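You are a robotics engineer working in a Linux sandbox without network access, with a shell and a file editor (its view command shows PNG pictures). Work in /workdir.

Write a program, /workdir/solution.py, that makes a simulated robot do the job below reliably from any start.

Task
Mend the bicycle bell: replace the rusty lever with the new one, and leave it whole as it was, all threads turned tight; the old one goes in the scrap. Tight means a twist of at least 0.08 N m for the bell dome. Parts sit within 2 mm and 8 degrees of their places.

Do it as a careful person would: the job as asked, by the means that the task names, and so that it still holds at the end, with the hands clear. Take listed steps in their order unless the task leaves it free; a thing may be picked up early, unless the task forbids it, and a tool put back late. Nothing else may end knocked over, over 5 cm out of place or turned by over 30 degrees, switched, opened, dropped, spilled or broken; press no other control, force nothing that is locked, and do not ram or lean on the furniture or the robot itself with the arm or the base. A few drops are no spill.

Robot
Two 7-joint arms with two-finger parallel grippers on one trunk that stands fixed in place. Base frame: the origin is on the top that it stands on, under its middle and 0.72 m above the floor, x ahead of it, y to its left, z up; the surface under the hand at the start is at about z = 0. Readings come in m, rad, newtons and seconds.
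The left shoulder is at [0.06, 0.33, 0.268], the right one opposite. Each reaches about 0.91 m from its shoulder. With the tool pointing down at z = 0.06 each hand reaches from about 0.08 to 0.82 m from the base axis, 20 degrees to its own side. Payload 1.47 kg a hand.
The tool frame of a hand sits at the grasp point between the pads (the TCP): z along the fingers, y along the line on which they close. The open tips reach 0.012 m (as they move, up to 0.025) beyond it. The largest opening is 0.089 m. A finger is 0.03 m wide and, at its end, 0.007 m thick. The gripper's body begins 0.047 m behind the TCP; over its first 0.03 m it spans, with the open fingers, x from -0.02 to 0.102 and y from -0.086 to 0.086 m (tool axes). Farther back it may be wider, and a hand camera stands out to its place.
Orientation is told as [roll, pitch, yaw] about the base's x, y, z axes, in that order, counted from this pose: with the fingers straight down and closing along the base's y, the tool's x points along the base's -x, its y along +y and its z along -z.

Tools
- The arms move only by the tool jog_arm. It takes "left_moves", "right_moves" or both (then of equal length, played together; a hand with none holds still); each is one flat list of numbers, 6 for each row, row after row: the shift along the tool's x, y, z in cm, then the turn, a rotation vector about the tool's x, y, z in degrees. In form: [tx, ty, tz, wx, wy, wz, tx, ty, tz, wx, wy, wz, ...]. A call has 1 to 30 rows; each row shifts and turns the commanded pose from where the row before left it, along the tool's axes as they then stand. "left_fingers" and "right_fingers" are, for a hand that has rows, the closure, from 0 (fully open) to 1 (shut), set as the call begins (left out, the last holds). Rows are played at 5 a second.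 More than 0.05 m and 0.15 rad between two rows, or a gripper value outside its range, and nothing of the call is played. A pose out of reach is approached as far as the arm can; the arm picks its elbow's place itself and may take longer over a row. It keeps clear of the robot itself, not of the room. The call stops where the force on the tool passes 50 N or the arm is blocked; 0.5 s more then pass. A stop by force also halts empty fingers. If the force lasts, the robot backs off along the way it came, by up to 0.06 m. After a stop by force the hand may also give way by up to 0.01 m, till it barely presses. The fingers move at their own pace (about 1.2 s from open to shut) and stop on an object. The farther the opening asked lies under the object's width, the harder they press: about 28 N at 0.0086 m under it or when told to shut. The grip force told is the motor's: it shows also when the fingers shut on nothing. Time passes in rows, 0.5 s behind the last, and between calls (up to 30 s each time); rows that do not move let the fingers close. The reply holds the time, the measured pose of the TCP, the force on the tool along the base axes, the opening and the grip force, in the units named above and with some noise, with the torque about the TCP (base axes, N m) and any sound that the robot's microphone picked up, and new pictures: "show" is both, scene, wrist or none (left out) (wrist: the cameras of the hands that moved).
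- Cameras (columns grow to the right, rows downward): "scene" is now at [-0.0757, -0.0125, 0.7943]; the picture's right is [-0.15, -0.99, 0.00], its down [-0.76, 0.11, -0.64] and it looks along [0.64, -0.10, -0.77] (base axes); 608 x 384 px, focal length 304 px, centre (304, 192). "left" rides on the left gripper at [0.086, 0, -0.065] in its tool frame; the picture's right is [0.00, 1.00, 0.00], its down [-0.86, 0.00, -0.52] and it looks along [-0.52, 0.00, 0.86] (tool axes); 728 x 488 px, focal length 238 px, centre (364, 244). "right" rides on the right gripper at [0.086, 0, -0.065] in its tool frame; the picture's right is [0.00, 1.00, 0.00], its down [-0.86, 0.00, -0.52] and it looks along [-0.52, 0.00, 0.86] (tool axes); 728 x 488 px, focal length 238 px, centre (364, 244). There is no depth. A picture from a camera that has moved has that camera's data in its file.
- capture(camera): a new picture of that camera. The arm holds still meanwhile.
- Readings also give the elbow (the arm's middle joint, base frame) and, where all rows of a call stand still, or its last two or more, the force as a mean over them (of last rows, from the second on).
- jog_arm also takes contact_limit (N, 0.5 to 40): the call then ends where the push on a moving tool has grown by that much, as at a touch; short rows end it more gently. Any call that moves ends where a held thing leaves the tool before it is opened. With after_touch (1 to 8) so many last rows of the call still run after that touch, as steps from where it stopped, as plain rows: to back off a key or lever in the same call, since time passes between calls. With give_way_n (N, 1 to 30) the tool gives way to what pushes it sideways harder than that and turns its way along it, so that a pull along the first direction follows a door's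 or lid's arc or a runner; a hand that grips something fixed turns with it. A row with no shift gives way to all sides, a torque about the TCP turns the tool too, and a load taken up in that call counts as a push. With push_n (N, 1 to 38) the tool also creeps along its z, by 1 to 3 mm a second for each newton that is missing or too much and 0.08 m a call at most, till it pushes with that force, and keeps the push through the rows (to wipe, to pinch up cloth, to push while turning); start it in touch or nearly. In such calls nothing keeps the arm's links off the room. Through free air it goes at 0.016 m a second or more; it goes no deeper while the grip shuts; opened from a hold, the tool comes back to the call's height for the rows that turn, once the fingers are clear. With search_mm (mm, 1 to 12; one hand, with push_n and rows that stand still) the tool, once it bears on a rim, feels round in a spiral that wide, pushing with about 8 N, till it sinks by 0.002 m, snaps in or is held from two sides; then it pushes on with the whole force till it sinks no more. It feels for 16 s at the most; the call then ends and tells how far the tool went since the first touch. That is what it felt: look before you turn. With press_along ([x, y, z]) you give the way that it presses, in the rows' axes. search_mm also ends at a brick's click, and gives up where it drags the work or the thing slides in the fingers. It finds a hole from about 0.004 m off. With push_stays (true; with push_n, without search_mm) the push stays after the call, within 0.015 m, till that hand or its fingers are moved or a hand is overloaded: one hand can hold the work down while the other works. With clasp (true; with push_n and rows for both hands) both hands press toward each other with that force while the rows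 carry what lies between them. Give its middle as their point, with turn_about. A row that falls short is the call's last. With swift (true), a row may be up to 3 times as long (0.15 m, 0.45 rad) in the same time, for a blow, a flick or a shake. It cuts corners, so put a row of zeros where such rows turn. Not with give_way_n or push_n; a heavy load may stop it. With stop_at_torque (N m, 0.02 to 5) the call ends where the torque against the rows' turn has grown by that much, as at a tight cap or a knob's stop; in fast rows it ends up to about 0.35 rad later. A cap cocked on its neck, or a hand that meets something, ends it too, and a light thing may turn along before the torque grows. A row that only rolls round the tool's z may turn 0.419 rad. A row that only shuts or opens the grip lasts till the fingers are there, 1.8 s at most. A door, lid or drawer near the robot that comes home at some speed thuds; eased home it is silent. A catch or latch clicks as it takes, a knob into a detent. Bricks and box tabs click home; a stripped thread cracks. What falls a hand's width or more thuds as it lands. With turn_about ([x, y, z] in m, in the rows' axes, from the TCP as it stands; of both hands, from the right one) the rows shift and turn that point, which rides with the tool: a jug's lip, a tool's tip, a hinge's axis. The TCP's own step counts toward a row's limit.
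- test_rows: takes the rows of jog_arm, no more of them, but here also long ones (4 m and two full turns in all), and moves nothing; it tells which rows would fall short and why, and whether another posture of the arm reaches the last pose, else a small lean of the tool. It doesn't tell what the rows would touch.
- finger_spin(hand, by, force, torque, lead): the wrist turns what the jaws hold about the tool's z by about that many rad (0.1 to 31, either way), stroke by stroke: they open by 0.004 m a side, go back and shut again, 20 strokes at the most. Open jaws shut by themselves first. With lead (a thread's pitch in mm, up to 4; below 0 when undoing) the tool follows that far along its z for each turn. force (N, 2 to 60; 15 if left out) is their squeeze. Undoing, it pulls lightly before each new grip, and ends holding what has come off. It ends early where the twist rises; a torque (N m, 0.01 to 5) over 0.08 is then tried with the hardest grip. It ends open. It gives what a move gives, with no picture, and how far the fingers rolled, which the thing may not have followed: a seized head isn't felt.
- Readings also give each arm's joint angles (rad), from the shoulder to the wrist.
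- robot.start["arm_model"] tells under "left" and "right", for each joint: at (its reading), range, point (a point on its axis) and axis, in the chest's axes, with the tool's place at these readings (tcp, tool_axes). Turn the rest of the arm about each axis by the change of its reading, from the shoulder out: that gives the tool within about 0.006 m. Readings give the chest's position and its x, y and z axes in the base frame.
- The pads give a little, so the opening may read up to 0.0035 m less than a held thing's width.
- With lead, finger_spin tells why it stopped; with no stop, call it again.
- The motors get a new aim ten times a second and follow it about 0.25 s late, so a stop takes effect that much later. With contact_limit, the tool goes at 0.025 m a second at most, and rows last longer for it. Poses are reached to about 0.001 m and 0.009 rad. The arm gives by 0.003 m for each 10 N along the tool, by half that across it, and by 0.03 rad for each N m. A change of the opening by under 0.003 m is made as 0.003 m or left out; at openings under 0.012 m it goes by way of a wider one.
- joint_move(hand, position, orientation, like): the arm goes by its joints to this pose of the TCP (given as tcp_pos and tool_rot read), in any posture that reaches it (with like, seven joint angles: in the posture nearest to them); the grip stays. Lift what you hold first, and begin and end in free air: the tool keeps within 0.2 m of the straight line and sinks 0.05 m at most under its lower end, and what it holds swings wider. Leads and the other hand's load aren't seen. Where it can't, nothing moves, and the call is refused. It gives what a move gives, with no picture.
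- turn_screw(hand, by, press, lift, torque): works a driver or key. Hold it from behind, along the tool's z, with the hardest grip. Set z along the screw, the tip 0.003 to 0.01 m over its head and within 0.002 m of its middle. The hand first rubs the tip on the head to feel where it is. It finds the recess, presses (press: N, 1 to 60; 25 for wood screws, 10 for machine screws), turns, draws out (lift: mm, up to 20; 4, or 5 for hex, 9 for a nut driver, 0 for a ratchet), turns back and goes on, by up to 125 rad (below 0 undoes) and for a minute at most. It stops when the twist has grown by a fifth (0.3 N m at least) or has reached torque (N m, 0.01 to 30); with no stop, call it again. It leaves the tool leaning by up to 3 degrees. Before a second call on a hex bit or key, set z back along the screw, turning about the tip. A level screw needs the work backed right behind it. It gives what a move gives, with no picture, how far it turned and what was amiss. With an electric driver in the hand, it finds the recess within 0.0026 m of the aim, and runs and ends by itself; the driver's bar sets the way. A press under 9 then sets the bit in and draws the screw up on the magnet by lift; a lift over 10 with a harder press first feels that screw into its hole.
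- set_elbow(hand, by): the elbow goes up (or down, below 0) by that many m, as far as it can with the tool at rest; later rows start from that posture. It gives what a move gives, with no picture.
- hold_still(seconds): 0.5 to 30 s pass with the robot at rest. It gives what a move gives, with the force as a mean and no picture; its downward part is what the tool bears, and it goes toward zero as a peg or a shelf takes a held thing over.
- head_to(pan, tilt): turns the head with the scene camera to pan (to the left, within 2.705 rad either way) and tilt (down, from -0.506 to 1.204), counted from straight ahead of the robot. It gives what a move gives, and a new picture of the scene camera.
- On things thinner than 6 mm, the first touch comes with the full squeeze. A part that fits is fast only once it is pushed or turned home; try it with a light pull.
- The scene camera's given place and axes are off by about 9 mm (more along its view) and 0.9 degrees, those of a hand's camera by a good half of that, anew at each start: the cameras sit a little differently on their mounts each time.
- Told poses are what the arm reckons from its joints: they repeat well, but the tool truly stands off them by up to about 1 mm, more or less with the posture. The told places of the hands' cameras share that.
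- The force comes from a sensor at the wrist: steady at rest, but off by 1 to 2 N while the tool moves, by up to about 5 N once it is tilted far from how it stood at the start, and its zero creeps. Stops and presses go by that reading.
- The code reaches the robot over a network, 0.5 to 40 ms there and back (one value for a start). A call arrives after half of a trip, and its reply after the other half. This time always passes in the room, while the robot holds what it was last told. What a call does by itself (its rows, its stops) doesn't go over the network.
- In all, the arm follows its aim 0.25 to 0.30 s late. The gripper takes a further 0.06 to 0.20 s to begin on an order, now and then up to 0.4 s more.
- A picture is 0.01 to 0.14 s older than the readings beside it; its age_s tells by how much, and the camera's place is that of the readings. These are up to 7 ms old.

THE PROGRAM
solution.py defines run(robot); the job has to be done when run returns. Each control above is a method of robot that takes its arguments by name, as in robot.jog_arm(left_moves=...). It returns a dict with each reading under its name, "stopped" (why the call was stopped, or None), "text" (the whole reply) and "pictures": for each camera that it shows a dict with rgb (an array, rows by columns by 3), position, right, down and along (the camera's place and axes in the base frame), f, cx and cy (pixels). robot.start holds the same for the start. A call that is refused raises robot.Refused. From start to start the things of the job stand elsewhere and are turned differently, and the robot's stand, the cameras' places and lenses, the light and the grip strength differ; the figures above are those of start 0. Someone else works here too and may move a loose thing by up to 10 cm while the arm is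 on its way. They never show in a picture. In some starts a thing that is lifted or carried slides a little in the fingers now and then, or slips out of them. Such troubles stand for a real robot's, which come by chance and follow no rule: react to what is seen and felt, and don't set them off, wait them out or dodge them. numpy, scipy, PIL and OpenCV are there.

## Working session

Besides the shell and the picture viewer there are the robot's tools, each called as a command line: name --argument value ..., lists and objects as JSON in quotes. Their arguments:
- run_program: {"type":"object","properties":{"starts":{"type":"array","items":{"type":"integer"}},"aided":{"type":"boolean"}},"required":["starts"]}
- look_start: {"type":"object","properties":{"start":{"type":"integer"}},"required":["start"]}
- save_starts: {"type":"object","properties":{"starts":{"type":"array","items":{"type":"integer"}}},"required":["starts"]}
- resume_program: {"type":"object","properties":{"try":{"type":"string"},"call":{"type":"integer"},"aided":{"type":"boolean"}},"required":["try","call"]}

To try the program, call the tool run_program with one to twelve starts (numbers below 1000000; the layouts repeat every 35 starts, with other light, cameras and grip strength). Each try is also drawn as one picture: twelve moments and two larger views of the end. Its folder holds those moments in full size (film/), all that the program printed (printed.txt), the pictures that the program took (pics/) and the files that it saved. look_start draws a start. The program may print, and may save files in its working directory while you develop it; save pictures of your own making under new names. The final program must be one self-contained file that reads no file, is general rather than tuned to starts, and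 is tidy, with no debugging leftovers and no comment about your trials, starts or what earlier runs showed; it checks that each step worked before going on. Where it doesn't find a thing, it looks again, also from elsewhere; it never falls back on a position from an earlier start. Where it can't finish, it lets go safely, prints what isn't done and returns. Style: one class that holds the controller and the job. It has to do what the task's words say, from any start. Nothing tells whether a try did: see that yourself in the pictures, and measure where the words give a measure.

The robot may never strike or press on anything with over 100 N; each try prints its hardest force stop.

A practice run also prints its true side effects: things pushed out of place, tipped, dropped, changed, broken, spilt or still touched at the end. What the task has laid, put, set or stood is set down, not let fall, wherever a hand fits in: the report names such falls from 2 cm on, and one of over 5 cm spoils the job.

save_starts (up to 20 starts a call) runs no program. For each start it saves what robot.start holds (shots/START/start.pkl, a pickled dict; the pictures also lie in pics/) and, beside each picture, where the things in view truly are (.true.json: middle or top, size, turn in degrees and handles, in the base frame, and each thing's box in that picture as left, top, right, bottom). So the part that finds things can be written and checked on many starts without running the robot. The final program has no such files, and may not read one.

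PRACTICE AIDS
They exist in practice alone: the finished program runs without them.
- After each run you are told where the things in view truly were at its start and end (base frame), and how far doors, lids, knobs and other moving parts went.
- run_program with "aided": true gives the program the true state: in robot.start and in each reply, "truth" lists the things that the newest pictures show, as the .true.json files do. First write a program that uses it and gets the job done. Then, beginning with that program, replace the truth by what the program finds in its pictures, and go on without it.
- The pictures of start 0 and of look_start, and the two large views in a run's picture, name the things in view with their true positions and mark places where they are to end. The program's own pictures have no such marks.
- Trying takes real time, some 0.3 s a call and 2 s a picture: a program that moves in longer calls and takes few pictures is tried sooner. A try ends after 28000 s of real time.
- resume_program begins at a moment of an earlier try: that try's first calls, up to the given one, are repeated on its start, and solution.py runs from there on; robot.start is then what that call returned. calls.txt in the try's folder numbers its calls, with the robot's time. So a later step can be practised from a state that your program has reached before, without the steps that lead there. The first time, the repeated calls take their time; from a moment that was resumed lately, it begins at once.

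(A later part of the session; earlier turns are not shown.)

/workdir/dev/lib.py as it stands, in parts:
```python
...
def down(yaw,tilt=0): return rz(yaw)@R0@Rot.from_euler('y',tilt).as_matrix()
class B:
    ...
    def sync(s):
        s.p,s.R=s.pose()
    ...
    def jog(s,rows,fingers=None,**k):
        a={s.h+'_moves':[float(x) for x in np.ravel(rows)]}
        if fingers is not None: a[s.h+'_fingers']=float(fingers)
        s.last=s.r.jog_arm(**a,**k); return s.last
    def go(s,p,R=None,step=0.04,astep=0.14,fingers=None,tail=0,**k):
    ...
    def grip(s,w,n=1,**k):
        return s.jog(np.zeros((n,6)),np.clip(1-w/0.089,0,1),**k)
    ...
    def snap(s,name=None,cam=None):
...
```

```bash
cd /workdir/runs/011*; pwd; tail -1 calls.txt; cut -c1-330 log.txt
```

```text
/workdir/runs/011_start0
318 464.0 s capture
str cl7 (0.9, 0) [ 0.8 -0.2 24.  -> [ 0.8 -0.2 24. ] [0.2 0. ] [-0.7, -0.3, 0.4] 0.0108 t168.1 ose now lies on the row's line, as far along as the tool got []
str cl7 (0, 0.9) [ 0.1  0.9 23.7 -> [ 0.2  0.7 23.5] [-0.3  0. ] [-0.1, -0.7, -0.2] 0.0108 t173.1 ose now lies on the row's line, as far along as the tool got []
str cl7 (-0.9, 0) [-0.4 -0.3 21.6 -> [-0.4 -0.1 -0.1] [ 0.3 -0.3] [2.4, -0.4, 3.7] 0.0108 t182.4  []
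str push (0.9, 0) [ 0.9  0.3 23.2 -> [ 0.8  0.4 23.1] [-0.1  0.6] [-1.8, -1.0, 3.9] 0.0108 t190.7  []
str push (0, 0.9) [ 0.   0.9 23.4 -> [ 0.1  0.8 23.3] [-0.2 -0.1] [-1.4, -1.4, 4.9] 0.0108 t197.4  []
str push (-0.9, 0) [-0.7  0.  23.3 -> [-0.3  0.   8. ] [ 0.3 -0.2] [3.0, 0.1, 0.8] 0.0108 t204.1  []
str give (0.9, 0) [ 0.   0.  -0.1 -> [ 0.   0.  -0.1] [-0.2  0. ] [0.3, 0.3, 0.4] 0.0108 t213.3 ose now lies on the row's line, as far along as the tool got []
str give (0, 0.9) [ 0.   0.9 23.8 -> [-0.2 -0.1  6.2] [ 0.7 -0.1] [-0.1, -0.4, -0.5] 0.0108 t222.0  []
str give (-0.9, 0) [-0.4 -0.1 21.9 -> [ 0.2 -0.1 -0.2] [0. 0.] [-1.5, -0.6, 4.0] 0.0108 t230.5  []
str search (2, 0) [ 1.3 -0.3 24.2 -> [ 0.2  0.1 -0.3] [-0.3 -0.2] [-0.1, 0.1, -0.1] 0.0108 t240.1 d from two sides; the commanded pose is now the measured one []
str search (0, -2) [ 0.4 -1.  23.8 -> [ 0.2 -0.1 -0.2] [0.3 0.1] [-0.5, -0.4, 0.7] 0.0108 t250.5 d from two sides; the commanded pose is now the measured one []
[('striker', [0.55, -0.07, 0.075], 0.0, 1), ('rusty lever', [0.544, -0.098, 0.073], 0.0, 0)]
gear cl7 (0.9, 0) [ 0.5 -0.6  9.2 -> [ 0.  -0.2  0.6] [ 0.  -0.3] [-3.7, 0.5, 3.6] 0.0193 t280.8  []
gear cl7 (0, 0.9) [0.9 0.1 9.1 -> [0.9 0.  8.7] [-0.1  0.1] [-0.4, -0.2, -0.3] 0.0193 t286.5 ose now lies on the row's line, as far along as the tool got []
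gear cl7 (-0.9, 0) [-0.4  0.4 10.1 -> [0.  0.  0.1] [-0.1 -0.1] [1.9, -0.4, 2.3] 0.0193 t293.1  []
gear push (0.9, 0) [ 0.1 -0.1 -0.4 -> [ 0.1 -0.1 -0.4] [0.4 0.2] [0.1, -0.1, 0.1] 0.0193 t298.9 ose now lies on the row's line, as far along as the tool got []
gear push (0, 0.9) [0.  1.2 9.9 -> [0.1 1.  9.8] [-0.1 -0.4] [-3.0, -2.2, 5.0] 0.0193 t306.6  []
gear push (-0.9, 0) [-0.6  0.   4.5 -> [-0.4  0.  -0.4] [0. 0.] [-0.5, -1.5, 5.2] 0.0193 t314.0  []
gear give (0.9, 0) [ 0.3 -0.1  9.1 -> [-0.6 -0.2 -0.4] [0. 0.] [0.6, -0.3, 3.3] 0.0193 t321.3  []
gear give (0, 0.9) [-0.1  0.6  8.9 -> [-0.6  0.  -0.5] [0.1 0. ] [1.3, 0.2, 2.7] 0.0193 t328.6  []
gear give (-0.9, 0) [-0.3 -0.3  8.4 -> [-0.6  0.  -0.4] [0.1 0.3] [1.0, 0.6, 3.3] 0.0193 t335.9  []
gear search (2, 0) [ 1.9 -0.2 10.3 -> [-0.2 -0.3 -0.7] [-0.1  0. ] [0.0, 0.3, 1.2] 0.0187 t343.8 d from two sides; the commanded pose is now the measured one []
gear search (0, -2) [-0.4 -1.2  9.3 -> [ 0.5 -0.1 -1.4] [-0.5  0.2] [-0.9, -0.1, 1.0] 0.0187 t354.6 d from two sides; the commanded pose is now the measured one []
[('double gear', [0.565, -0.073, 0.072], 6.0, 0), ('striker', [0.471, -0.279, 0.009], 0.0, 0), ('rusty lever', [0.545, -0.098, 0.073], 5.0, 0)]
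lev cl7 (0.9, 0) [ 0.6 -1.2  8.  -> [ 1.2 -1.   7.8] [0.4 0.2] [-0.3, 0.3, 0.5] 0.0068 t381.8 ose now lies on the row's line, as far along as the tool got []
lev cl7 (0, 0.9) [ 0.2 -0.5  7.6 -> [ 0.1 -0.3  7.4] [-0.2  0. ] [-0.9, 0.0, 0.0] 0.0068 t386.8 ose now lies on the row's line, as far along as the tool got []
lev cl7 (-0.9, 0) [0.6 0.4 7.4 -> [0.5 0.5 7.2] [-0.2  0. ] [-0.9, -0.5, 0.0] 0.0068 t391.9 ose now lies on the row's line, as far along as the tool got []
lev push (0.9, 0) [-0.7 -0.3  5.9 -> [-0.6 -0.2 -0.1] [0.1 0.3] [-2.9, 1.0, 5.6] 0.0072 t399.4  []
lev push (0, 0.9) [ 1.4 -1.1  7.8 -> [ 2.3 -0.6  7.7] [0.3 0. ] [-1.8, -0.4, 5.8] 0.0068 t406.5  []
lev push (-0.9, 0) [-0.8  0.5  0.  -> [-0.8  0.5  0. ] [ 0.1 -0.4] [-0.5, -0.3, 0.5] 0.0068 t410.9 ose now lies on the row's line, as far along as the tool got []
lev give (0.9, 0) [-0.8 -0.5  6.2 -> [-0.6 -0.2 -0.2] [-0.2  0.5] [-0.4, -0.3, 3.4] 0.0068 t418.8  []
lev give (0, 0.9) [ 0.4 -0.3  6.8 -> [-0.8  0.  -0.2] [-0.1  0. ] [-0.3, 0.1, 3.6] 0.0068 t426.2  []
lev give (-0.9, 0) [-0.1  0.7  6.6 -> [-1.3  0.2 -0.1] [-0.1  0. ] [2.0, -0.5, 2.0] 0.0068 t433.6  []
lev search (2, 0) [-1.  -1.6  7.4 -> [-0.5 -0.4 -0.3] [-0.2  0.4] [-0.4, 0.5, 0.1] 0.0072 t441.6 d from two sides; the commanded pose is now the measured one []
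lev search (0, -2) [-1.2  0.4  5.4 -> [-1.8 -0.1 -0.3] [0.5 1.1] [0.8, -0.2, 0.2] 0.0068 t451.9 d from two sides; the commanded pose is now the measured one []
[('striker', [0.471, -0.279, 0.009], 0.0, 0), ('rusty lever', [0.543, -0.098, 0.074], -2.0, 2)]
```

```bash
cd /workdir
cat > dev/e1.py <<'E'
LOG=open('log.txt','w',buffering=1)
def brief(b,p0):
    l=b.last;h=b.h
    d=[(t['centre'],t['yaw'],t['tilt']) for t in l['truth'] if 'dome' in t['name']]
    return f"{np.round((np.array(l[h+'_tcp_pos'])-p0)*1000,1)} {np.round(np.degrees(l[h+'_tool_rot']),1)} {l[h+'_ft_force']} {l[h+'_ft_torque']} {l[h+'_grip_width']} {d} {(l['stopped'] or '')[:90]} {l.get('sound','')}"
def run(robot):
    b=B(robot); c=np.array([0.55,-0.07,0])
    y0=np.radians(-111); A=np.radians(45)
    b.go([0.55,-0.07,0.15],down(-1.6))
    b.go([0.549,-0.2,0.15],down(y0+A),fingers=0.15); b.go([0.549,-0.2,0.0245]); b.snap('at'); b.grip(0.045); b.snap('grip')
    b.go([0.549,-0.2,0.13]); b.snap('lift')
    for mode,off in [('give',(0,0)),('give',(1,0)),('give',(0,1.5)),('search',(2.5,0)),('search',(0,-2.5)),('give',(0,0))]:
        b.sync(); b.go([*b.p[:2],0.125],step=0.003,contact_limit=10)
        o=np.r_[off,0]/1000
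        b.go(c+o+[0,0,0.125],down(y0+A)); b.go(c+o+[0,0,0.09],step=0.001,contact_limit=1.5); print(mode,off,brief(b,c),file=LOG)
        if mode=='give': b.jog(np.zeros((12,6)),push_n=4,give_way_n=1)
        else: b.jog(np.zeros((5,6)),push_n=5,search_mm=4)
        print('     ->',brief(b,c),file=LOG)
    b.snap('on')
    for k in range(16):
        b.sync()
        b.go(b.p,down(y0-A),astep=0.12,push_n=3,stop_at_torque=0.12,tail=2); print('turn',brief(b,c),file=LOG)
        if b.last['stopped']: break
        b.grip(0.068); b.sync(); b.go(c+[0,0,b.p[2] if k<4 else 0.0965],down(y0+A),astep=0.4); b.grip(0.045)
    for k in range(3):
        b.last=robot.hold_still(seconds=0.5); print('hold',brief(b,c),file=LOG)
    print(b.last['text'],file=open('text.txt','w'))
    b.grip(0.075); b.sync(); b.go(c+[0,0,0.15]); b.snap('end'); print(b.truth,file=LOG)
E
cat dev/lib.py dev/e1.py > solution.py
```

```text
(no output)
```

resume_program --try "008_start0" --call 116 --aided true

```text
start 0: the program ran to its end; ended at 314 s after 84 calls; force stops 2, the hardest at 51 N; side effects: none; picture: runs/012_start0/film.png
truly, at the start (base frame, m): new lever middle [0.392, -0.171, 0.007], turned 112.0 degrees; bell dome middle [0.55, -0.07, 0.084], turned 0.0 degrees; rusty lever middle [0.544, -0.098, 0.073], turned 0.0 degrees; bikebell scrap top [0.81, -0.06, 0.004], turned 0.0 degrees; leaflet middle [0.628, 0.165, 0.133], turned 5.0 degrees
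truly, at the end (base frame, m): new lever middle [0.392, -0.171, 0.007], turned 112.0 degrees; bell dome middle [0.55, -0.07, 0.084], turned 15.0 degrees; rusty lever middle [0.544, -0.098, 0.073], turned 0.0 degrees; leaflet middle [0.628, 0.165, 0.133], turned 5.0 degrees; scrap middle [0.81, -0.06, 0.012], turned 0.0 degrees; leaflet middle [0.45, 0.551, 0.133], turned 180.0 degrees
```

```bash
cd /workdir/runs/012*; pwd; tail -1 calls.txt; cut -c1-260 log.txt
```

```text
/workdir/runs/012_start0
200 314.3 s capture
give (0, 0) [ 0.6  0.3 98.5] [  0.1   0.2 -65.8] [1.8, 1.0, -1.6] [0.07, -0.04, 0.01] 0.056 [([0.55, -0.07, 0.086], 9.0, 0)] stopped in row 27 (right hand): the force on the tool changed by as much as was asked; the 
     -> [ 0.6  0.3 98.5] [  0.    0.2 -66. ] [0.2, 0.3, 3.3] [0.03, -0.15, 0.0] 0.056 [([0.55, -0.07, 0.086], 9.0, 0)]  
give (1, 0) [ 0.4  0.2 98.3] [ -0.1   0.2 -66. ] [-0.2, 0.0, 0.0] [-0.03, -0.03, -0.02] 0.056 [([0.55, -0.07, 0.086], 9.0, 0)] stopped in row 29 (right hand): the force on the tool changed by as much as was asked; the 
     -> [ 0.3  0.2 98.3] [  0.    0.2 -66. ] [0.4, -0.4, 3.3] [-0.05, 0.03, -0.01] 0.056 [([0.55, -0.07, 0.086], 9.0, 0)]  
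give (0, 1.5) [  0.5   0.6 101.8] [ -0.4  -0.3 -65.9] [2.7, 0.3, -1.0] [-0.02, 0.02, 0.0] 0.056 [([0.55, -0.07, 0.086], 9.0, 0)] stopped in row 1 (right hand): the force on the tool changed by as much as was asked; the  
     -> [  0.5   0.6 101.8] [ -0.4  -0.3 -65.9] [-1.3, -0.9, 4.6] [-0.04, 0.04, 0.0] 0.056 [([0.55, -0.07, 0.086], 9.0, 0)]  
search (2.5, 0) [  2.1   0.  106.2] [ -0.2   0.1 -65.9] [-0.7, 0.3, -0.5] [0.03, -0.02, 0.0] 0.056 [([0.551, -0.071, 0.088], 9.0, 1)] stopped in row 22 (right hand): the force on the tool changed by as much as was asked; the 
     -> [  0.7   0.4 103.3] [ -0.8   0.1 -65.9] [-0.3, 0.5, 0.4] [0.08, -0.04, -0.02] 0.056 [([0.55, -0.07, 0.086], 9.0, 0)] stopped in row 5 (right hand): it sank and bears again, or is held from two sides; the com 
search (0, -2.5) [  0.4  -2.1 107. ] [  0.   -0.1 -66.2] [-0.4, 0.8, -0.2] [0.02, -0.03, 0.01] 0.056 [([0.55, -0.073, 0.09], 9.0, 1)] stopped in row 20 (right hand): the force on the tool changed by as much as was asked; the 
     -> [  1.1   0.  102.8] [ -0.9   0.3 -66. ] [0.7, 1.0, 0.5] [0.05, -0.02, -0.02] 0.056 [([0.55, -0.07, 0.086], 9.0, 0)] stopped in row 5 (right hand): it sank and bears again, or is held from two sides; the com 
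give (0, 0) [4.000e-01 1.000e-01 1.028e+02] [ -0.1  -0.3 -65.9] [-0.2, -0.1, 0.0] [0.01, -0.02, -0.01] 0.056 [([0.55, -0.071, 0.087], 9.0, 4)] stopped in row 3 (right hand): the force on the tool changed by as much as was asked; the  
     -> [  0.7   0.4 102.4] [ -1.1  -0.3 -65.9] [2.2, 1.7, 2.8] [-0.07, 0.21, -0.02] 0.056 [([0.55, -0.07, 0.086], 9.0, 0)]  
turn [  0.4   0.4 101.9] [  -0.4    0.  -156. ] [-1.3, -0.8, 4.4] [0.21, 0.03, 0.01] 0.056 [([0.55, -0.07, 0.086], -81.0, 0)]  
turn [ 1.1  0.7 99.9] [ 1.000e-01  0.000e+00 -1.559e+02] [3.0, -0.2, 2.7] [-0.08, -0.13, 0.01] 0.056 [([0.55, -0.07, 0.086], -171.0, 0)]  
turn [-0.4  0.3 97.6] [ 1.000e-01 -1.000e-01 -1.562e+02] [-0.5, -0.4, 3.1] [0.02, 0.01, 0.01] 0.056 [([0.55, -0.07, 0.085], 99.0, 0)]  
turn [ 0.2  0.4 96.1] [-1.000e-01  2.000e-01 -1.565e+02] [-1.5, -0.3, 2.9] [0.01, 0.0, 0.02] 0.056 [([0.55, -0.07, 0.085], 8.0, 0)]  
turn [ 0.6  0.4 95.5] [ 0.000e+00 -1.000e-01 -1.561e+02] [-0.1, 1.8, 4.2] [0.06, 0.0, 0.01] 0.0563 [([0.55, -0.07, 0.085], -82.0, 0)]  
turn [ 0.3  0.3 94.8] [-1.000e-01 -2.000e-01 -1.564e+02] [1.8, 1.2, 2.5] [0.1, -0.15, 0.01] 0.056 [([0.55, -0.07, 0.085], -172.0, 0)]  
turn [ 0.5  0.3 97. ] [-3.000e-01  1.000e-01 -1.561e+02] [0.3, -0.5, 2.8] [-0.02, -0.25, 0.0] 0.0563 [([0.55, -0.07, 0.085], 98.0, 0)]  
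turn [ 0.4  0.2 95.7] [  -0.3   -0.2 -156.2] [-0.5, -0.4, 2.9] [0.1, -0.08, 0.02] 0.0563 [([0.55, -0.07, 0.084], 8.0, 0)]  
turn [ 0.7  0.3 96.3] [  -0.2    0.2 -156.2] [0.8, -0.5, 3.3] [-0.1, -0.13, 0.01] 0.0563 [([0.55, -0.07, 0.084], -83.0, 0)]  
turn [ 0.5  0.2 95.6] [-2.000e-01  1.000e-01 -1.562e+02] [1.6, -0.3, 3.2] [-0.04, 0.06, 0.0] 0.0563 [([0.55, -0.07, 0.084], -173.0, 0)]  
turn [ 0.8  0.1 95.3] [  -0.2    0.  -156.5] [1.7, 1.1, 2.4] [0.15, -0.04, 0.0] 0.0563 [([0.55, -0.07, 0.084], 97.0, 0)]  
turn [ 0.7  0.3 96.4] [ 1.000e-01 -2.000e-01 -1.498e+02] [0.4, 1.5, 0.7] [0.02, -0.04, -0.15] 0.056 [([0.55, -0.07, 0.084], 14.0, 0)] stopped in row 14 (right hand): the torque grew by the amount asked; the commanded pose is 
hold [ 0.7  0.4 96.4] [ 1.000e-01 -2.000e-01 -1.496e+02] [0.2, 0.8, 0.2] [0.0, 0.0, -0.15] 0.056 [([0.55, -0.07, 0.084], 15.0, 0)]  
hold [ 0.7  0.4 96.4] [ 1.000e-01 -2.000e-01 -1.496e+02] [0.1, 0.3, 0.0] [0.02, 0.02, -0.15] 0.056 [([0.55, -0.07, 0.084], 15.0, 0)]  
hold [ 0.7  0.4 96.4] [ 1.000e-01 -2.000e-01 -1.495e+02] [0.1, 0.1, 0.0] [0.04, 0.03, -0.14] 0.056 [([0.55, -0.07, 0.084], 15.0, 0)]  
[{'name': 'new lever', 'centre': [0.392, -0.171, 0.007], 'size': [0.038, 0.049, 0.014], 'yaw': 112.0, 'tilt': 0, 'foot_top_z': [0.0, 0.014]}, {'name': 'bell dome', 'centre': [0.55, -0.07, 0.084], 'size': [0.058, 0.058, 0.026], 'yaw': 15.0, 'tilt': 0, 'foot_top
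```

```bash
cd /workdir
cat > dev/geo.py <<'E'
import pickle,numpy as np,cv2
from scipy.spatial.transform import Rotation as Rot
M0=np.r_[np.array([4.06,2.35,-1.61])/1000,np.radians([.458,.089,.382])]
def load(f,m=M0):
    d=pickle.load(open(f'/workdir/runs/{f}.pkl','rb')); p=d['pic']
    R=np.array([p['right'],p['down'],p['along']]).T
    return p['rgb'],np.array(p['position'])+R@m[:3],R@Rot.from_rotvec(m[3:]).as_matrix()
def proj(v,P):
    q=(P-v[1])@v[2]; return q[...,:2]/q[...,2:]*237.5+[363.5,243.5]
def rect(f,c,z,xr,yr,s,step,yaw=0):
    v=load(f); X,Y=np.meshgrid(np.arange(xr[0]*s,xr[1]*s)/s,np.arange(yr[1]*s,yr[0]*s,-1)/s)
    a=np.radians(yaw)
    uv=proj(v,np.dstack([c[0]+(X*np.cos(a)-Y*np.sin(a))/1000,c[1]+(X*np.sin(a)+Y*np.cos(a))/1000,X*0+z/1000])).astype('f')
    im=cv2.remap(v[0][...,::-1].copy(),uv[...,0],uv[...,1],cv2.INTER_CUBIC); o=im.copy()
    for x in range(xr[0],xr[1]):
        if x%step==0: cv2.line(o,(int((x-xr[0])*s),0),(int((x-xr[0])*s),9999),(255,255,0),1); cv2.putText(im,str(x),(int((x-xr[0])*s)-8,10),0,0.35,(0,0,0),1)
    for y in range(yr[0],yr[1]):
        if y%step==0: cv2.line(o,(0,int((yr[1]-y)*s)),(9999,int((yr[1]-y)*s)),(255,255,0),1); cv2.putText(im,str(y),(0,int((yr[1]-y)*s)+4),0,0.35,(0,0,0),1)
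    return cv2.addWeighted(im,.75,o,.25,0)
E
cat > /tmp/a.py <<'E'
import sys; sys.path.insert(0,'/workdir/dev')
from geo import *
c=(.55,-.07)
L=[rect(f,c,z,(-100,200),(-60,50),3,10) for f,z in [('009_start0/e4',6),('008_start0/in5',6),('003_start0/bell0',6),('009_start0/e4',62),('008_start0/in5',62),('003_start0/bell0',62)]]
cv2.imwrite('/workdir/view/a.png',np.hstack([np.vstack(L[:3]),np.vstack(L[3:])]))
E
python3 /tmp/a.py
```

```text
(no output)
```

View /workdir/view/a.png

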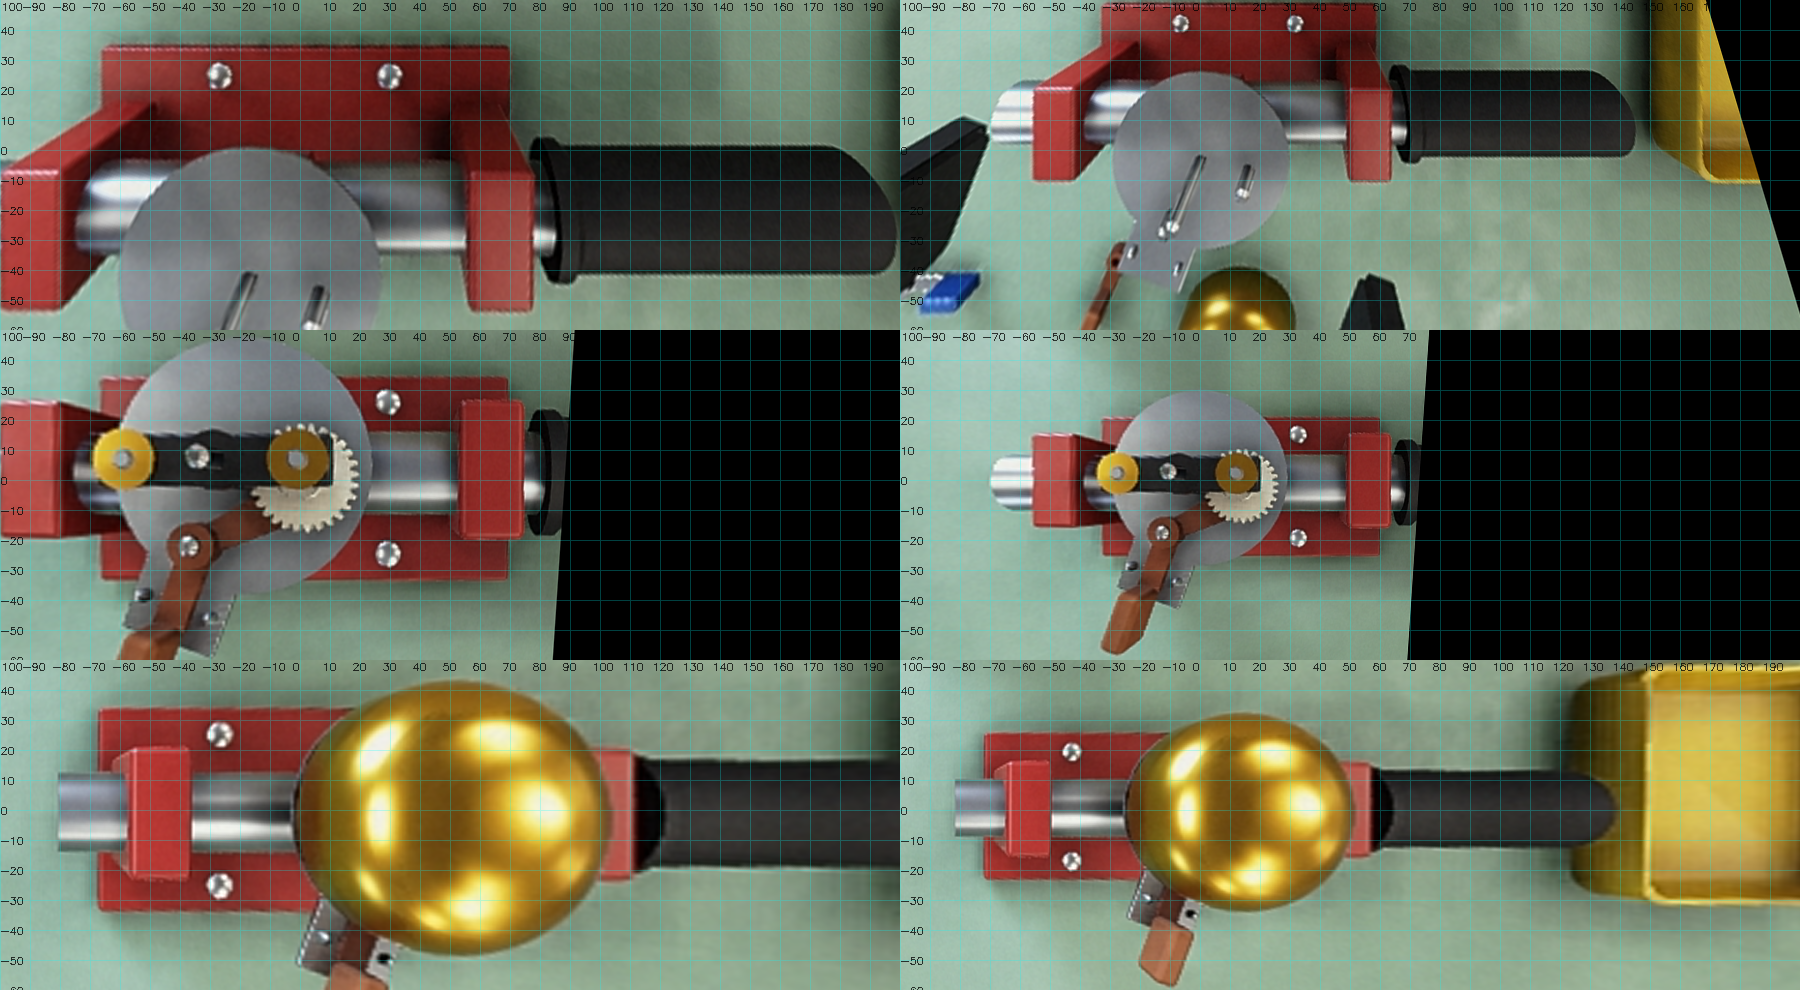

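```bash
cd /workdir; cat > /tmp/a.py <<'E'
import json,pickle,numpy as np,cv2
ims=[]
for s in range(35):
    d=pickle.load(open(f'shots/{s}/start.pkl','rb'))
    row=[]
    for c in ('right','left'):
        T={t['name']:t for t in json.load(open(f'shots/{s}/pics/000_{c}.true.json'))['things']}
        im=cv2.copyMakeBorder(d['pictures'][c]['rgb'][...,::-1].copy(),100,100,100,100,0)
        if 'bell dome' in T:
            b=T['bell dome']['box']; x,y=(b[0]+b[2])//2+100,(b[1]+b[3])//2+100
            i=im[y-85:y+85,x-85:x+85].copy()
        else: i=cv2.resize(im[100:-100,100:-100],(170,170),interpolation=cv2.INTER_AREA)
        cv2.putText(i,f'{s}{c[0]}',(2,12),0,0.45,(0,0,255),1); ims.append(i)
cv2.imwrite('view/a.png',np.vstack([np.hstack(ims[k:k+10]) for k in range(0,70,10)]))
E
python3 /tmp/a.py
```

```text
Traceback (most recent call last):
  File "/tmp/a.py", line 10, in <module>
    b=T['bell dome']['box']; x,y=(b[0]+b[2])//2+100,(b[1]+b[3])//2+100
      ~~~~~~~~~~~~~~^^^^^^^
KeyError: 'box'
```

View /workdir/view/a.png

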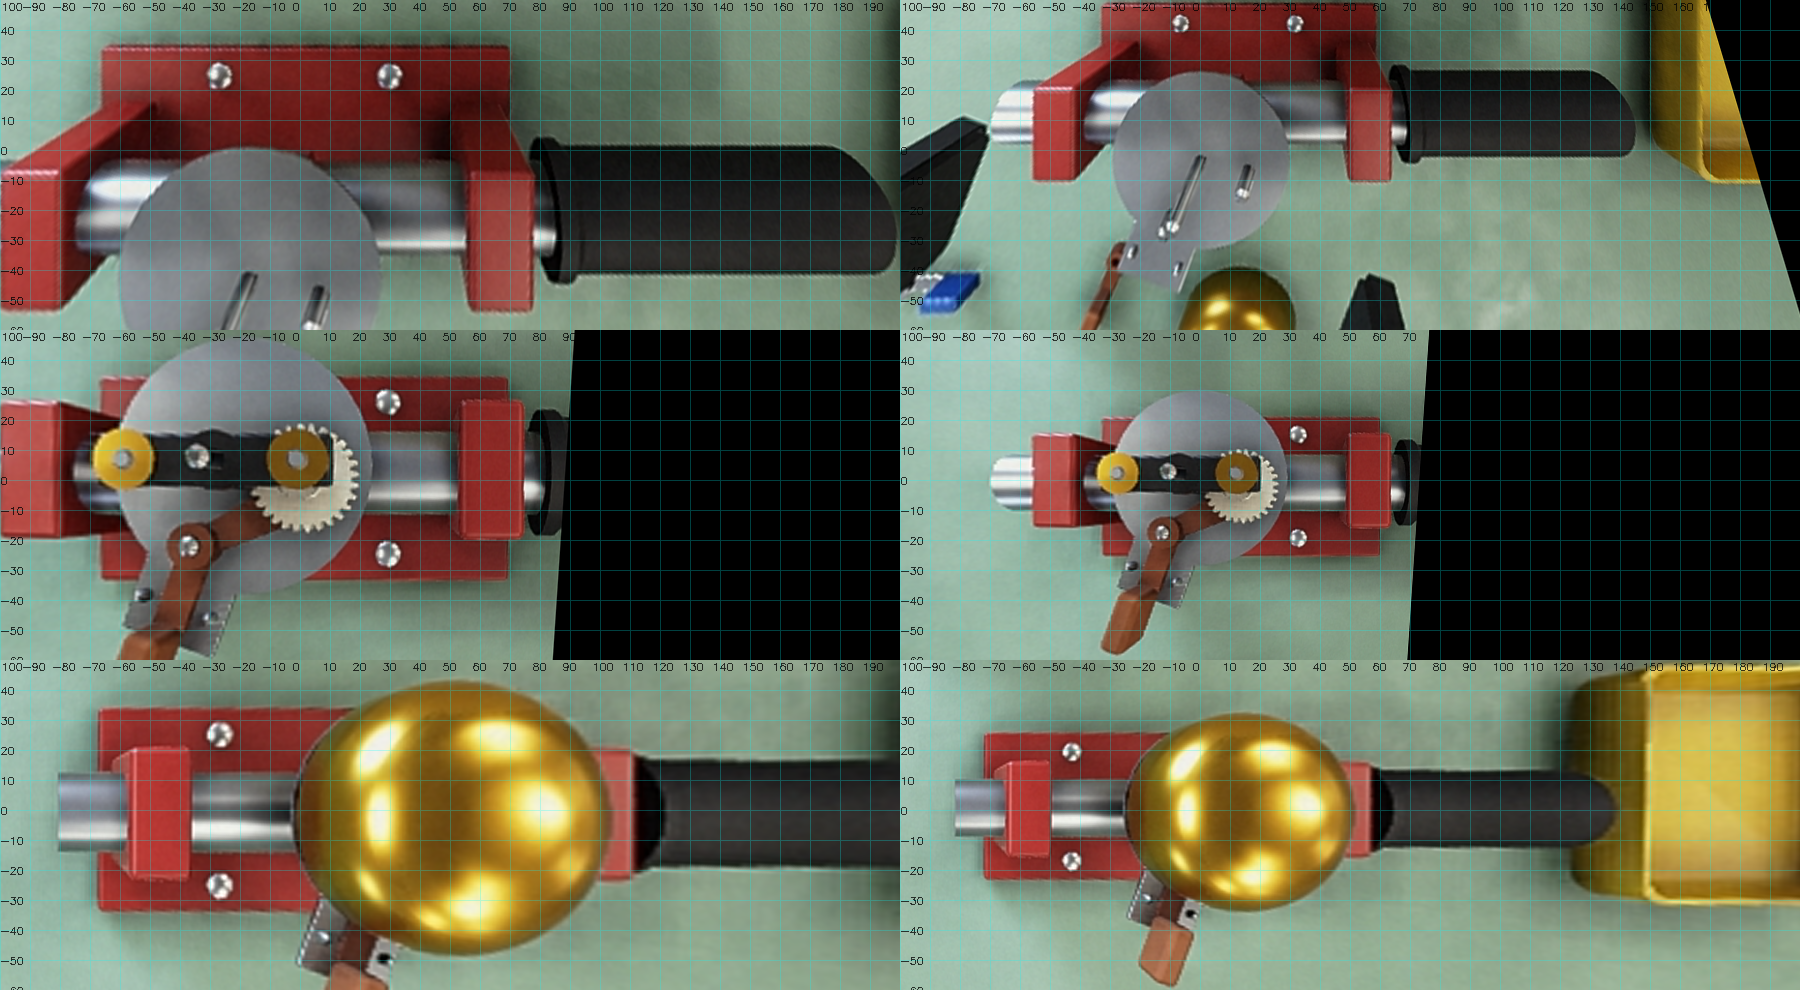

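```bash
cd /workdir; sed -i "s/if 'bell dome' in T:/if 'box' in T.get('bell dome',{}):/; s/view\/a.png/view\/c.png/" /tmp/a.py; python3 /tmp/a.py && echo ok
```

```text
ok
```

View /workdir/view/c.png

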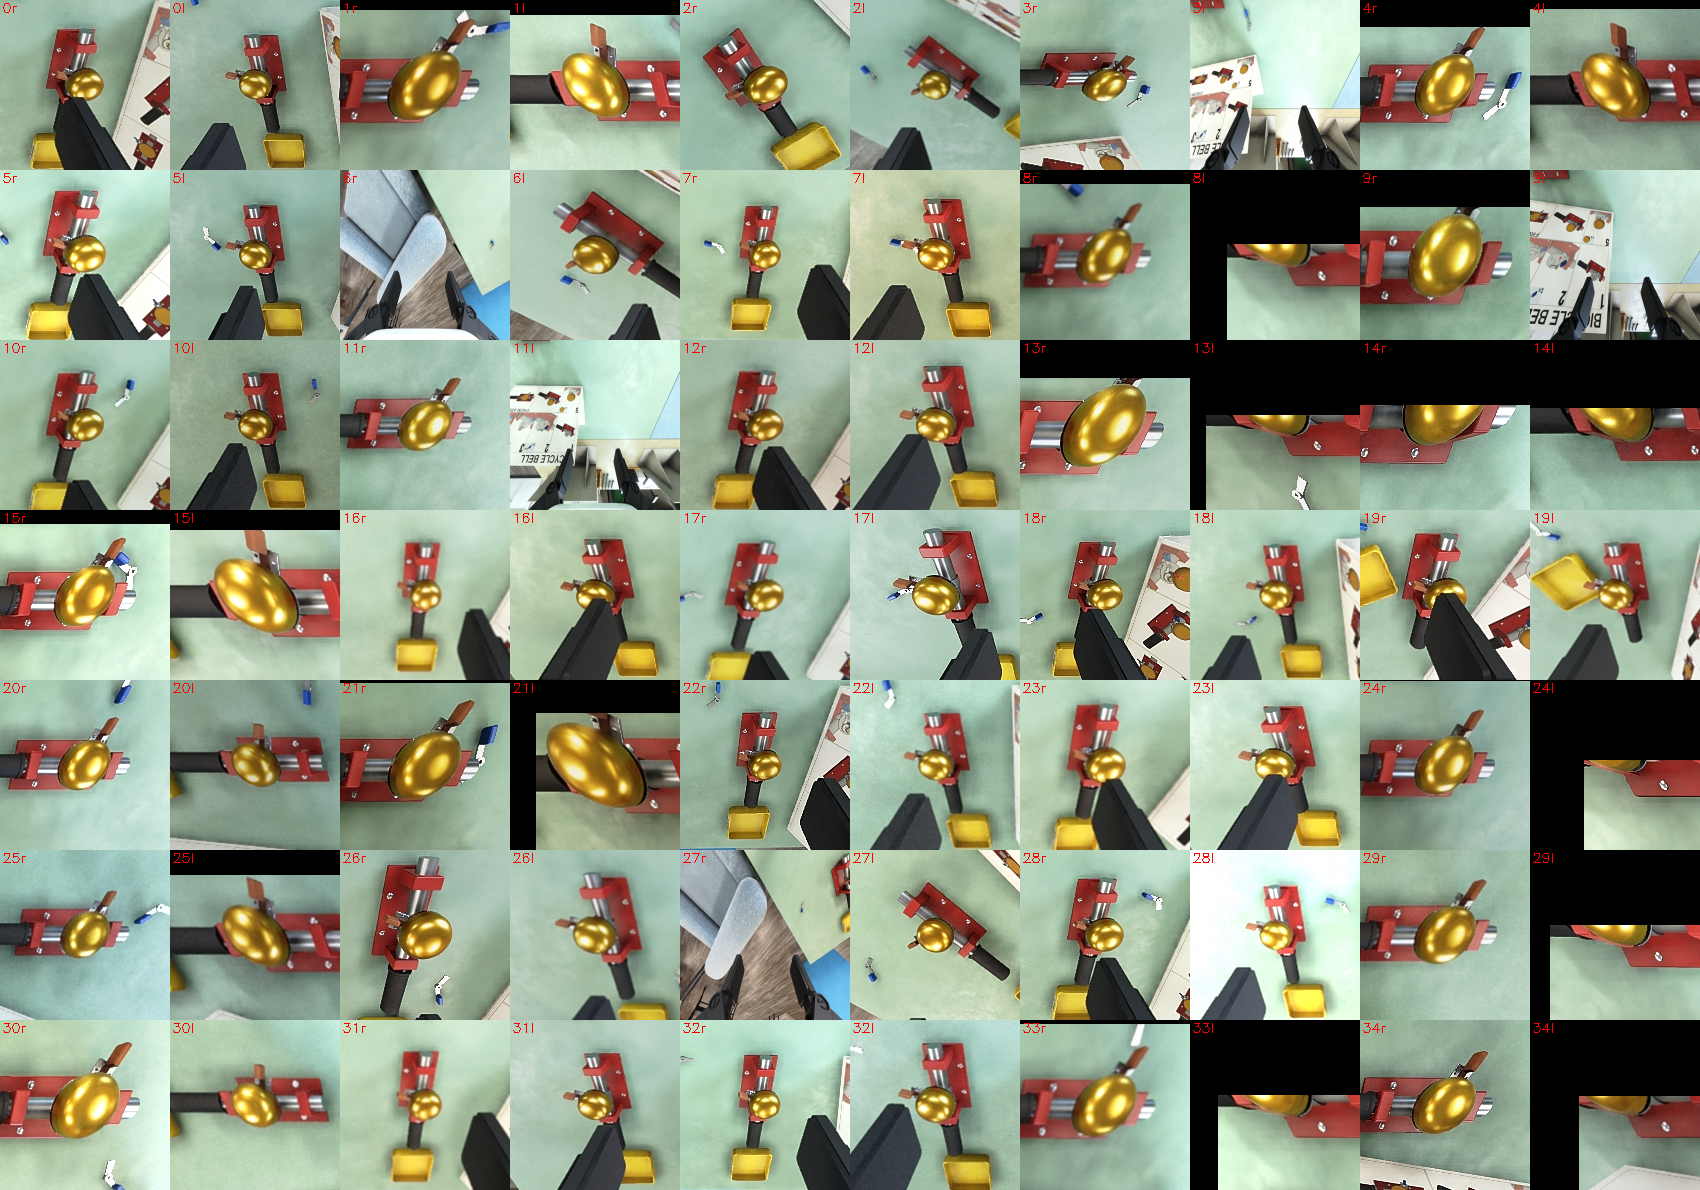

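```bash
cd /workdir
cat > dev/kin.py <<'E'
import pickle,numpy as np
from scipy.spatial.transform import Rotation as Rot
from scipy.optimize import least_squares
R0=np.diag([-1.,1,-1])
def rz(a): return Rot.from_euler('z',a).as_matrix()
def down(yaw,tilt=0): return rz(yaw)@R0@Rot.from_euler('y',tilt).as_matrix()
D=pickle.load(open('/workdir/shots/0/start.pkl','rb'))
def fk(h,q):
    m=D['arm_model'][h]; R=np.eye(3); t=np.array(D['chest position']); pts=[]
    for a,p,u,v in zip(m['at'],m['point'],m['axis'],q):
        p=np.array(p); pts.append(R@p+t); r=Rot.from_rotvec(np.array(u)*(v-a)).as_matrix(); t=t+R@(p-r@p); R=R@r
    return R@m['tcp']+t,R@np.array(m['tool_axes']).T,np.array(pts)
def ik(h,p,R,q0):
    def f(q):
        a,b,_=fk(h,q); return np.r_[a-p,0.3*Rot.from_matrix(b@R.T).as_rotvec(),0.003*q[2]]
    r=np.array(D['arm_model'][h]['range']); s=least_squares(f,q0,bounds=(r[:,0],r[:,1])); return s.x,np.linalg.norm(s.fun[:6])
if __name__=='__main__':
    np.set_printoptions(precision=3,suppress=True)
    for h in('right','left'): print(h,fk(h,np.zeros(7)))
    for r,z in [(.12,.03),(.16,.03),(.19,.03),(.222,.03),(.222,.1),(.222,.2),(.222,.3),(.3,.03),(.5,.1),(.68,.03),(.7,.1),(.72,.03)]:
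        q,e=ik('right',np.array([.06+r,-.33,z]),down(np.pi),[0,0,0,2.3,0,.8,0]); print(r,z,q,round(e,4),fk('right',q)[2][3])
E
python3 dev/kin.py
```

```text
right (array([-0.041, -0.33 ,  1.15 ]), array([[-1., -0., -0.],
       [ 0., -1., -0.],
       [-0., -0.,  1.]]), array([[ 0.06 , -0.33 ,  0.268],
       [ 0.06 , -0.33 ,  0.268],
       [ 0.06 , -0.33 ,  0.561],
       [ 0.112, -0.33 ,  0.561],
       [ 0.035, -0.33 ,  0.904],
       [ 0.035, -0.33 ,  0.904],
       [-0.041, -0.33 ,  1.001]]))
left (array([-0.041,  0.33 ,  1.151]), array([[-1., -0.,  0.],
       [ 0., -1.,  0.],
       [ 0.,  0.,  1.]]), array([[ 0.06 ,  0.33 ,  0.268],
       [ 0.06 ,  0.33 ,  0.268],
       [ 0.06 ,  0.33 ,  0.561],
       [ 0.112,  0.33 ,  0.561],
       [ 0.035,  0.33 ,  0.904],
       [ 0.035,  0.33 ,  0.904],
       [-0.041,  0.33 ,  1.001]]))
0.12 0.03 [-0.781 -2.025  1.572  3.159  1.491  2.087 -0.835] 0.0403 [-0.09  -0.107  0.14 ]
0.16 0.03 [-0.773 -1.828  1.583  3.159  1.559  1.847 -0.796] 0.0117 [-0.106 -0.095  0.193]
0.19 0.03 [-0.561 -0.733  0.978  3.159  0.994  0.724 -0.583] 0.0003 [-0.065 -0.2    0.505]
0.222 0.03 [-0.    -0.389  0.     3.117  0.     0.413 -0.001] 0.0 [-0.003 -0.33   0.559]
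0.222 0.1 [-0.    -0.743  0.     3.051  0.     0.834 -0.   ] 0.0 [-0.1   -0.33   0.519]
0.222 0.2 [-0.    -0.927 -0.     2.833  0.     1.236 -0.   ] 0.0 [-0.143 -0.33   0.486]
0.222 0.3 [-0.001 -0.915 -0.     2.542  0.     1.515 -0.   ] 0.0 [-0.14  -0.33   0.489]
0.3 0.03 [-0.    -0.098  0.     2.854  0.     0.386 -0.   ] 0.0 [ 0.083 -0.33   0.565]
0.5 0.1 [-0.     0.27  -0.     2.095  0.     0.777 -0.   ] 0.0 [ 0.189 -0.33   0.537]
0.68 0.03 [-0.     0.973 -0.     1.149 -0.     1.02  -0.   ] 0.0 [ 0.332 -0.33   0.39 ]
0.7 0.1 [-0.     0.999 -0.     0.896 -0.     1.246 -0.   ] 0.0 [ 0.335 -0.33   0.383]
0.72 0.03 [-0.     1.251  0.     0.639 -0.     1.252 -0.   ] 0.0 [ 0.355 -0.33   0.311]
```

```bash
cd /workdir
cat > dev/e1.py <<'E'
LOG=open('log.txt','w',buffering=1)
def brief(b,tag):
    l=b.last;h=b.h
    print(tag,l[h+'_tcp_pos'],np.round(np.degrees(l[h+'_tool_rot'])),np.round(l[h+'_joint angles'],2),l[h+'_elbow'],[x[48:] for x in l['text'].split('\n') if 'reach' in x],l['stopped'],file=LOG)
def test(b,tag,p,R):
    rv=Rot.from_matrix(b.R.T@R).as_rotvec()
    r=b.r.test_rows(**{b.h+'_moves':[float(x) for x in np.r_[b.R.T@(np.array(p)-b.p)*100,np.degrees(rv)]]})
    print(tag,{k:v for k,v in r.items() if not k.startswith(('left','right','chest','head','time','truth','pic'))},file=LOG)
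def jm(b,tag,p,yaw,like=None):
    try:
        k={'like':like} if like else {}
        b.last=b.r.joint_move(hand=b.h,position=p,orientation=[0,0,yaw],**k); b.sync(); brief(b,tag)
    except b.r.Refused as e: print(tag,'refused',e,file=LOG)
def run(robot):
    b=B(robot); l=B(robot,'left'); D=np.radians
    l.go([0.46,-0.03,0.36]); l.go([0.3,0.3,0.36]); brief(l,'left away')
    b.go([0.4,-0.43,0.33]); b.go([0.3,-0.3,0.33]); brief(b,'over')
    jm(b,'jm',[0.28,-0.3,0.25],D(90),[0.13,-0.9,0,2.7,0,1.3,1.7])
    b.go([0.28,-0.3,0.14]); brief(b,'down')
    for y in (40,20,100,159,210,260,310,340,250,159):
        b.go(b.p,down(D(y))); brief(b,f'yaw{y}'); b.snap(f'y{y}')
    b.go([0.237,-0.2835,0.14]); brief(b,'lev hi')
    b.go([0.237,-0.2835,0.105]); brief(b,'lev')
    test(b,'t',[0.237,-0.2835,0.094],b.R)
    test(b,'t2',[0.156,-0.311,0.03],b.R)
    b.go([0.237,-0.2835,0.14]); b.go([0.27,-0.13,0.14]); brief(b,'park hi'); b.go([0.27,-0.13,0.03]); brief(b,'park')
    b.go([0.27,-0.13,0.14]); b.go([0.28,-0.3,0.14]); brief(b,'back'); b.go([0.29,-0.56,0.14]); brief(b,'tray')
    b.go([0.15,-0.7,0.35]); brief(b,'away')
    jm(l,'ljm',[0.25,-0.1,0.3],D(110),[1.15,0.2,0,1.6,0,1.4,0])
    l.go([0.28,-0.3,0.14]); brief(l,'l bell')
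    l.go([0.2,-0.28,0.14],down(D(72))); brief(l,'l mid')
    l.go([0.165,-0.30,0.14]); brief(l,'l lever hi'); l.snap('llev')
    l.go([0.165,-0.30,0.05]); brief(l,'l lever'); l.snap('llev2'); l.snap('scene','scene')
    l.grip(0.02); l.go([0.160,-0.297,0.05]); brief(l,'l lever')
E
cat dev/lib.py dev/e1.py > solution.py
```

```text
(no output)
```

run_program --starts '[9]' --aided true

```text
start 9: the program ran to its end; ended at 54 s after 47 calls; force stops 0; side effects: none; picture: runs/013_start9/film.png
truly, at the start (base frame, m): new lever middle [0.156, -0.311, 0.007], turned -177.0 degrees; bell dome middle [0.28, -0.3, 0.084], turned -90.0 degrees; rusty lever middle [0.252, -0.294, 0.073], turned -90.0 degrees; bikebell scrap top [0.29, -0.56, 0.004], turned -90.0 degrees; leaflet middle [0.475, -0.264, 0.133], turned -95.0 degrees; scrap middle [0.29, -0.56, 0.012], turned -90.0 degrees
truly, at the end (base frame, m): new lever middle [0.156, -0.311, 0.007], turned -177.0 degrees; bell dome middle [0.28, -0.3, 0.084], turned -90.0 degrees; rusty lever middle [0.252, -0.294, 0.073], turned -90.0 degrees; bikebell scrap top [0.29, -0.56, 0.004], turned -90.0 degrees; leaflet middle [0.475, -0.264, 0.133], turned -95.0 degrees; scrap middle [0.29, -0.56, 0.012], turned -90.0 degrees
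```

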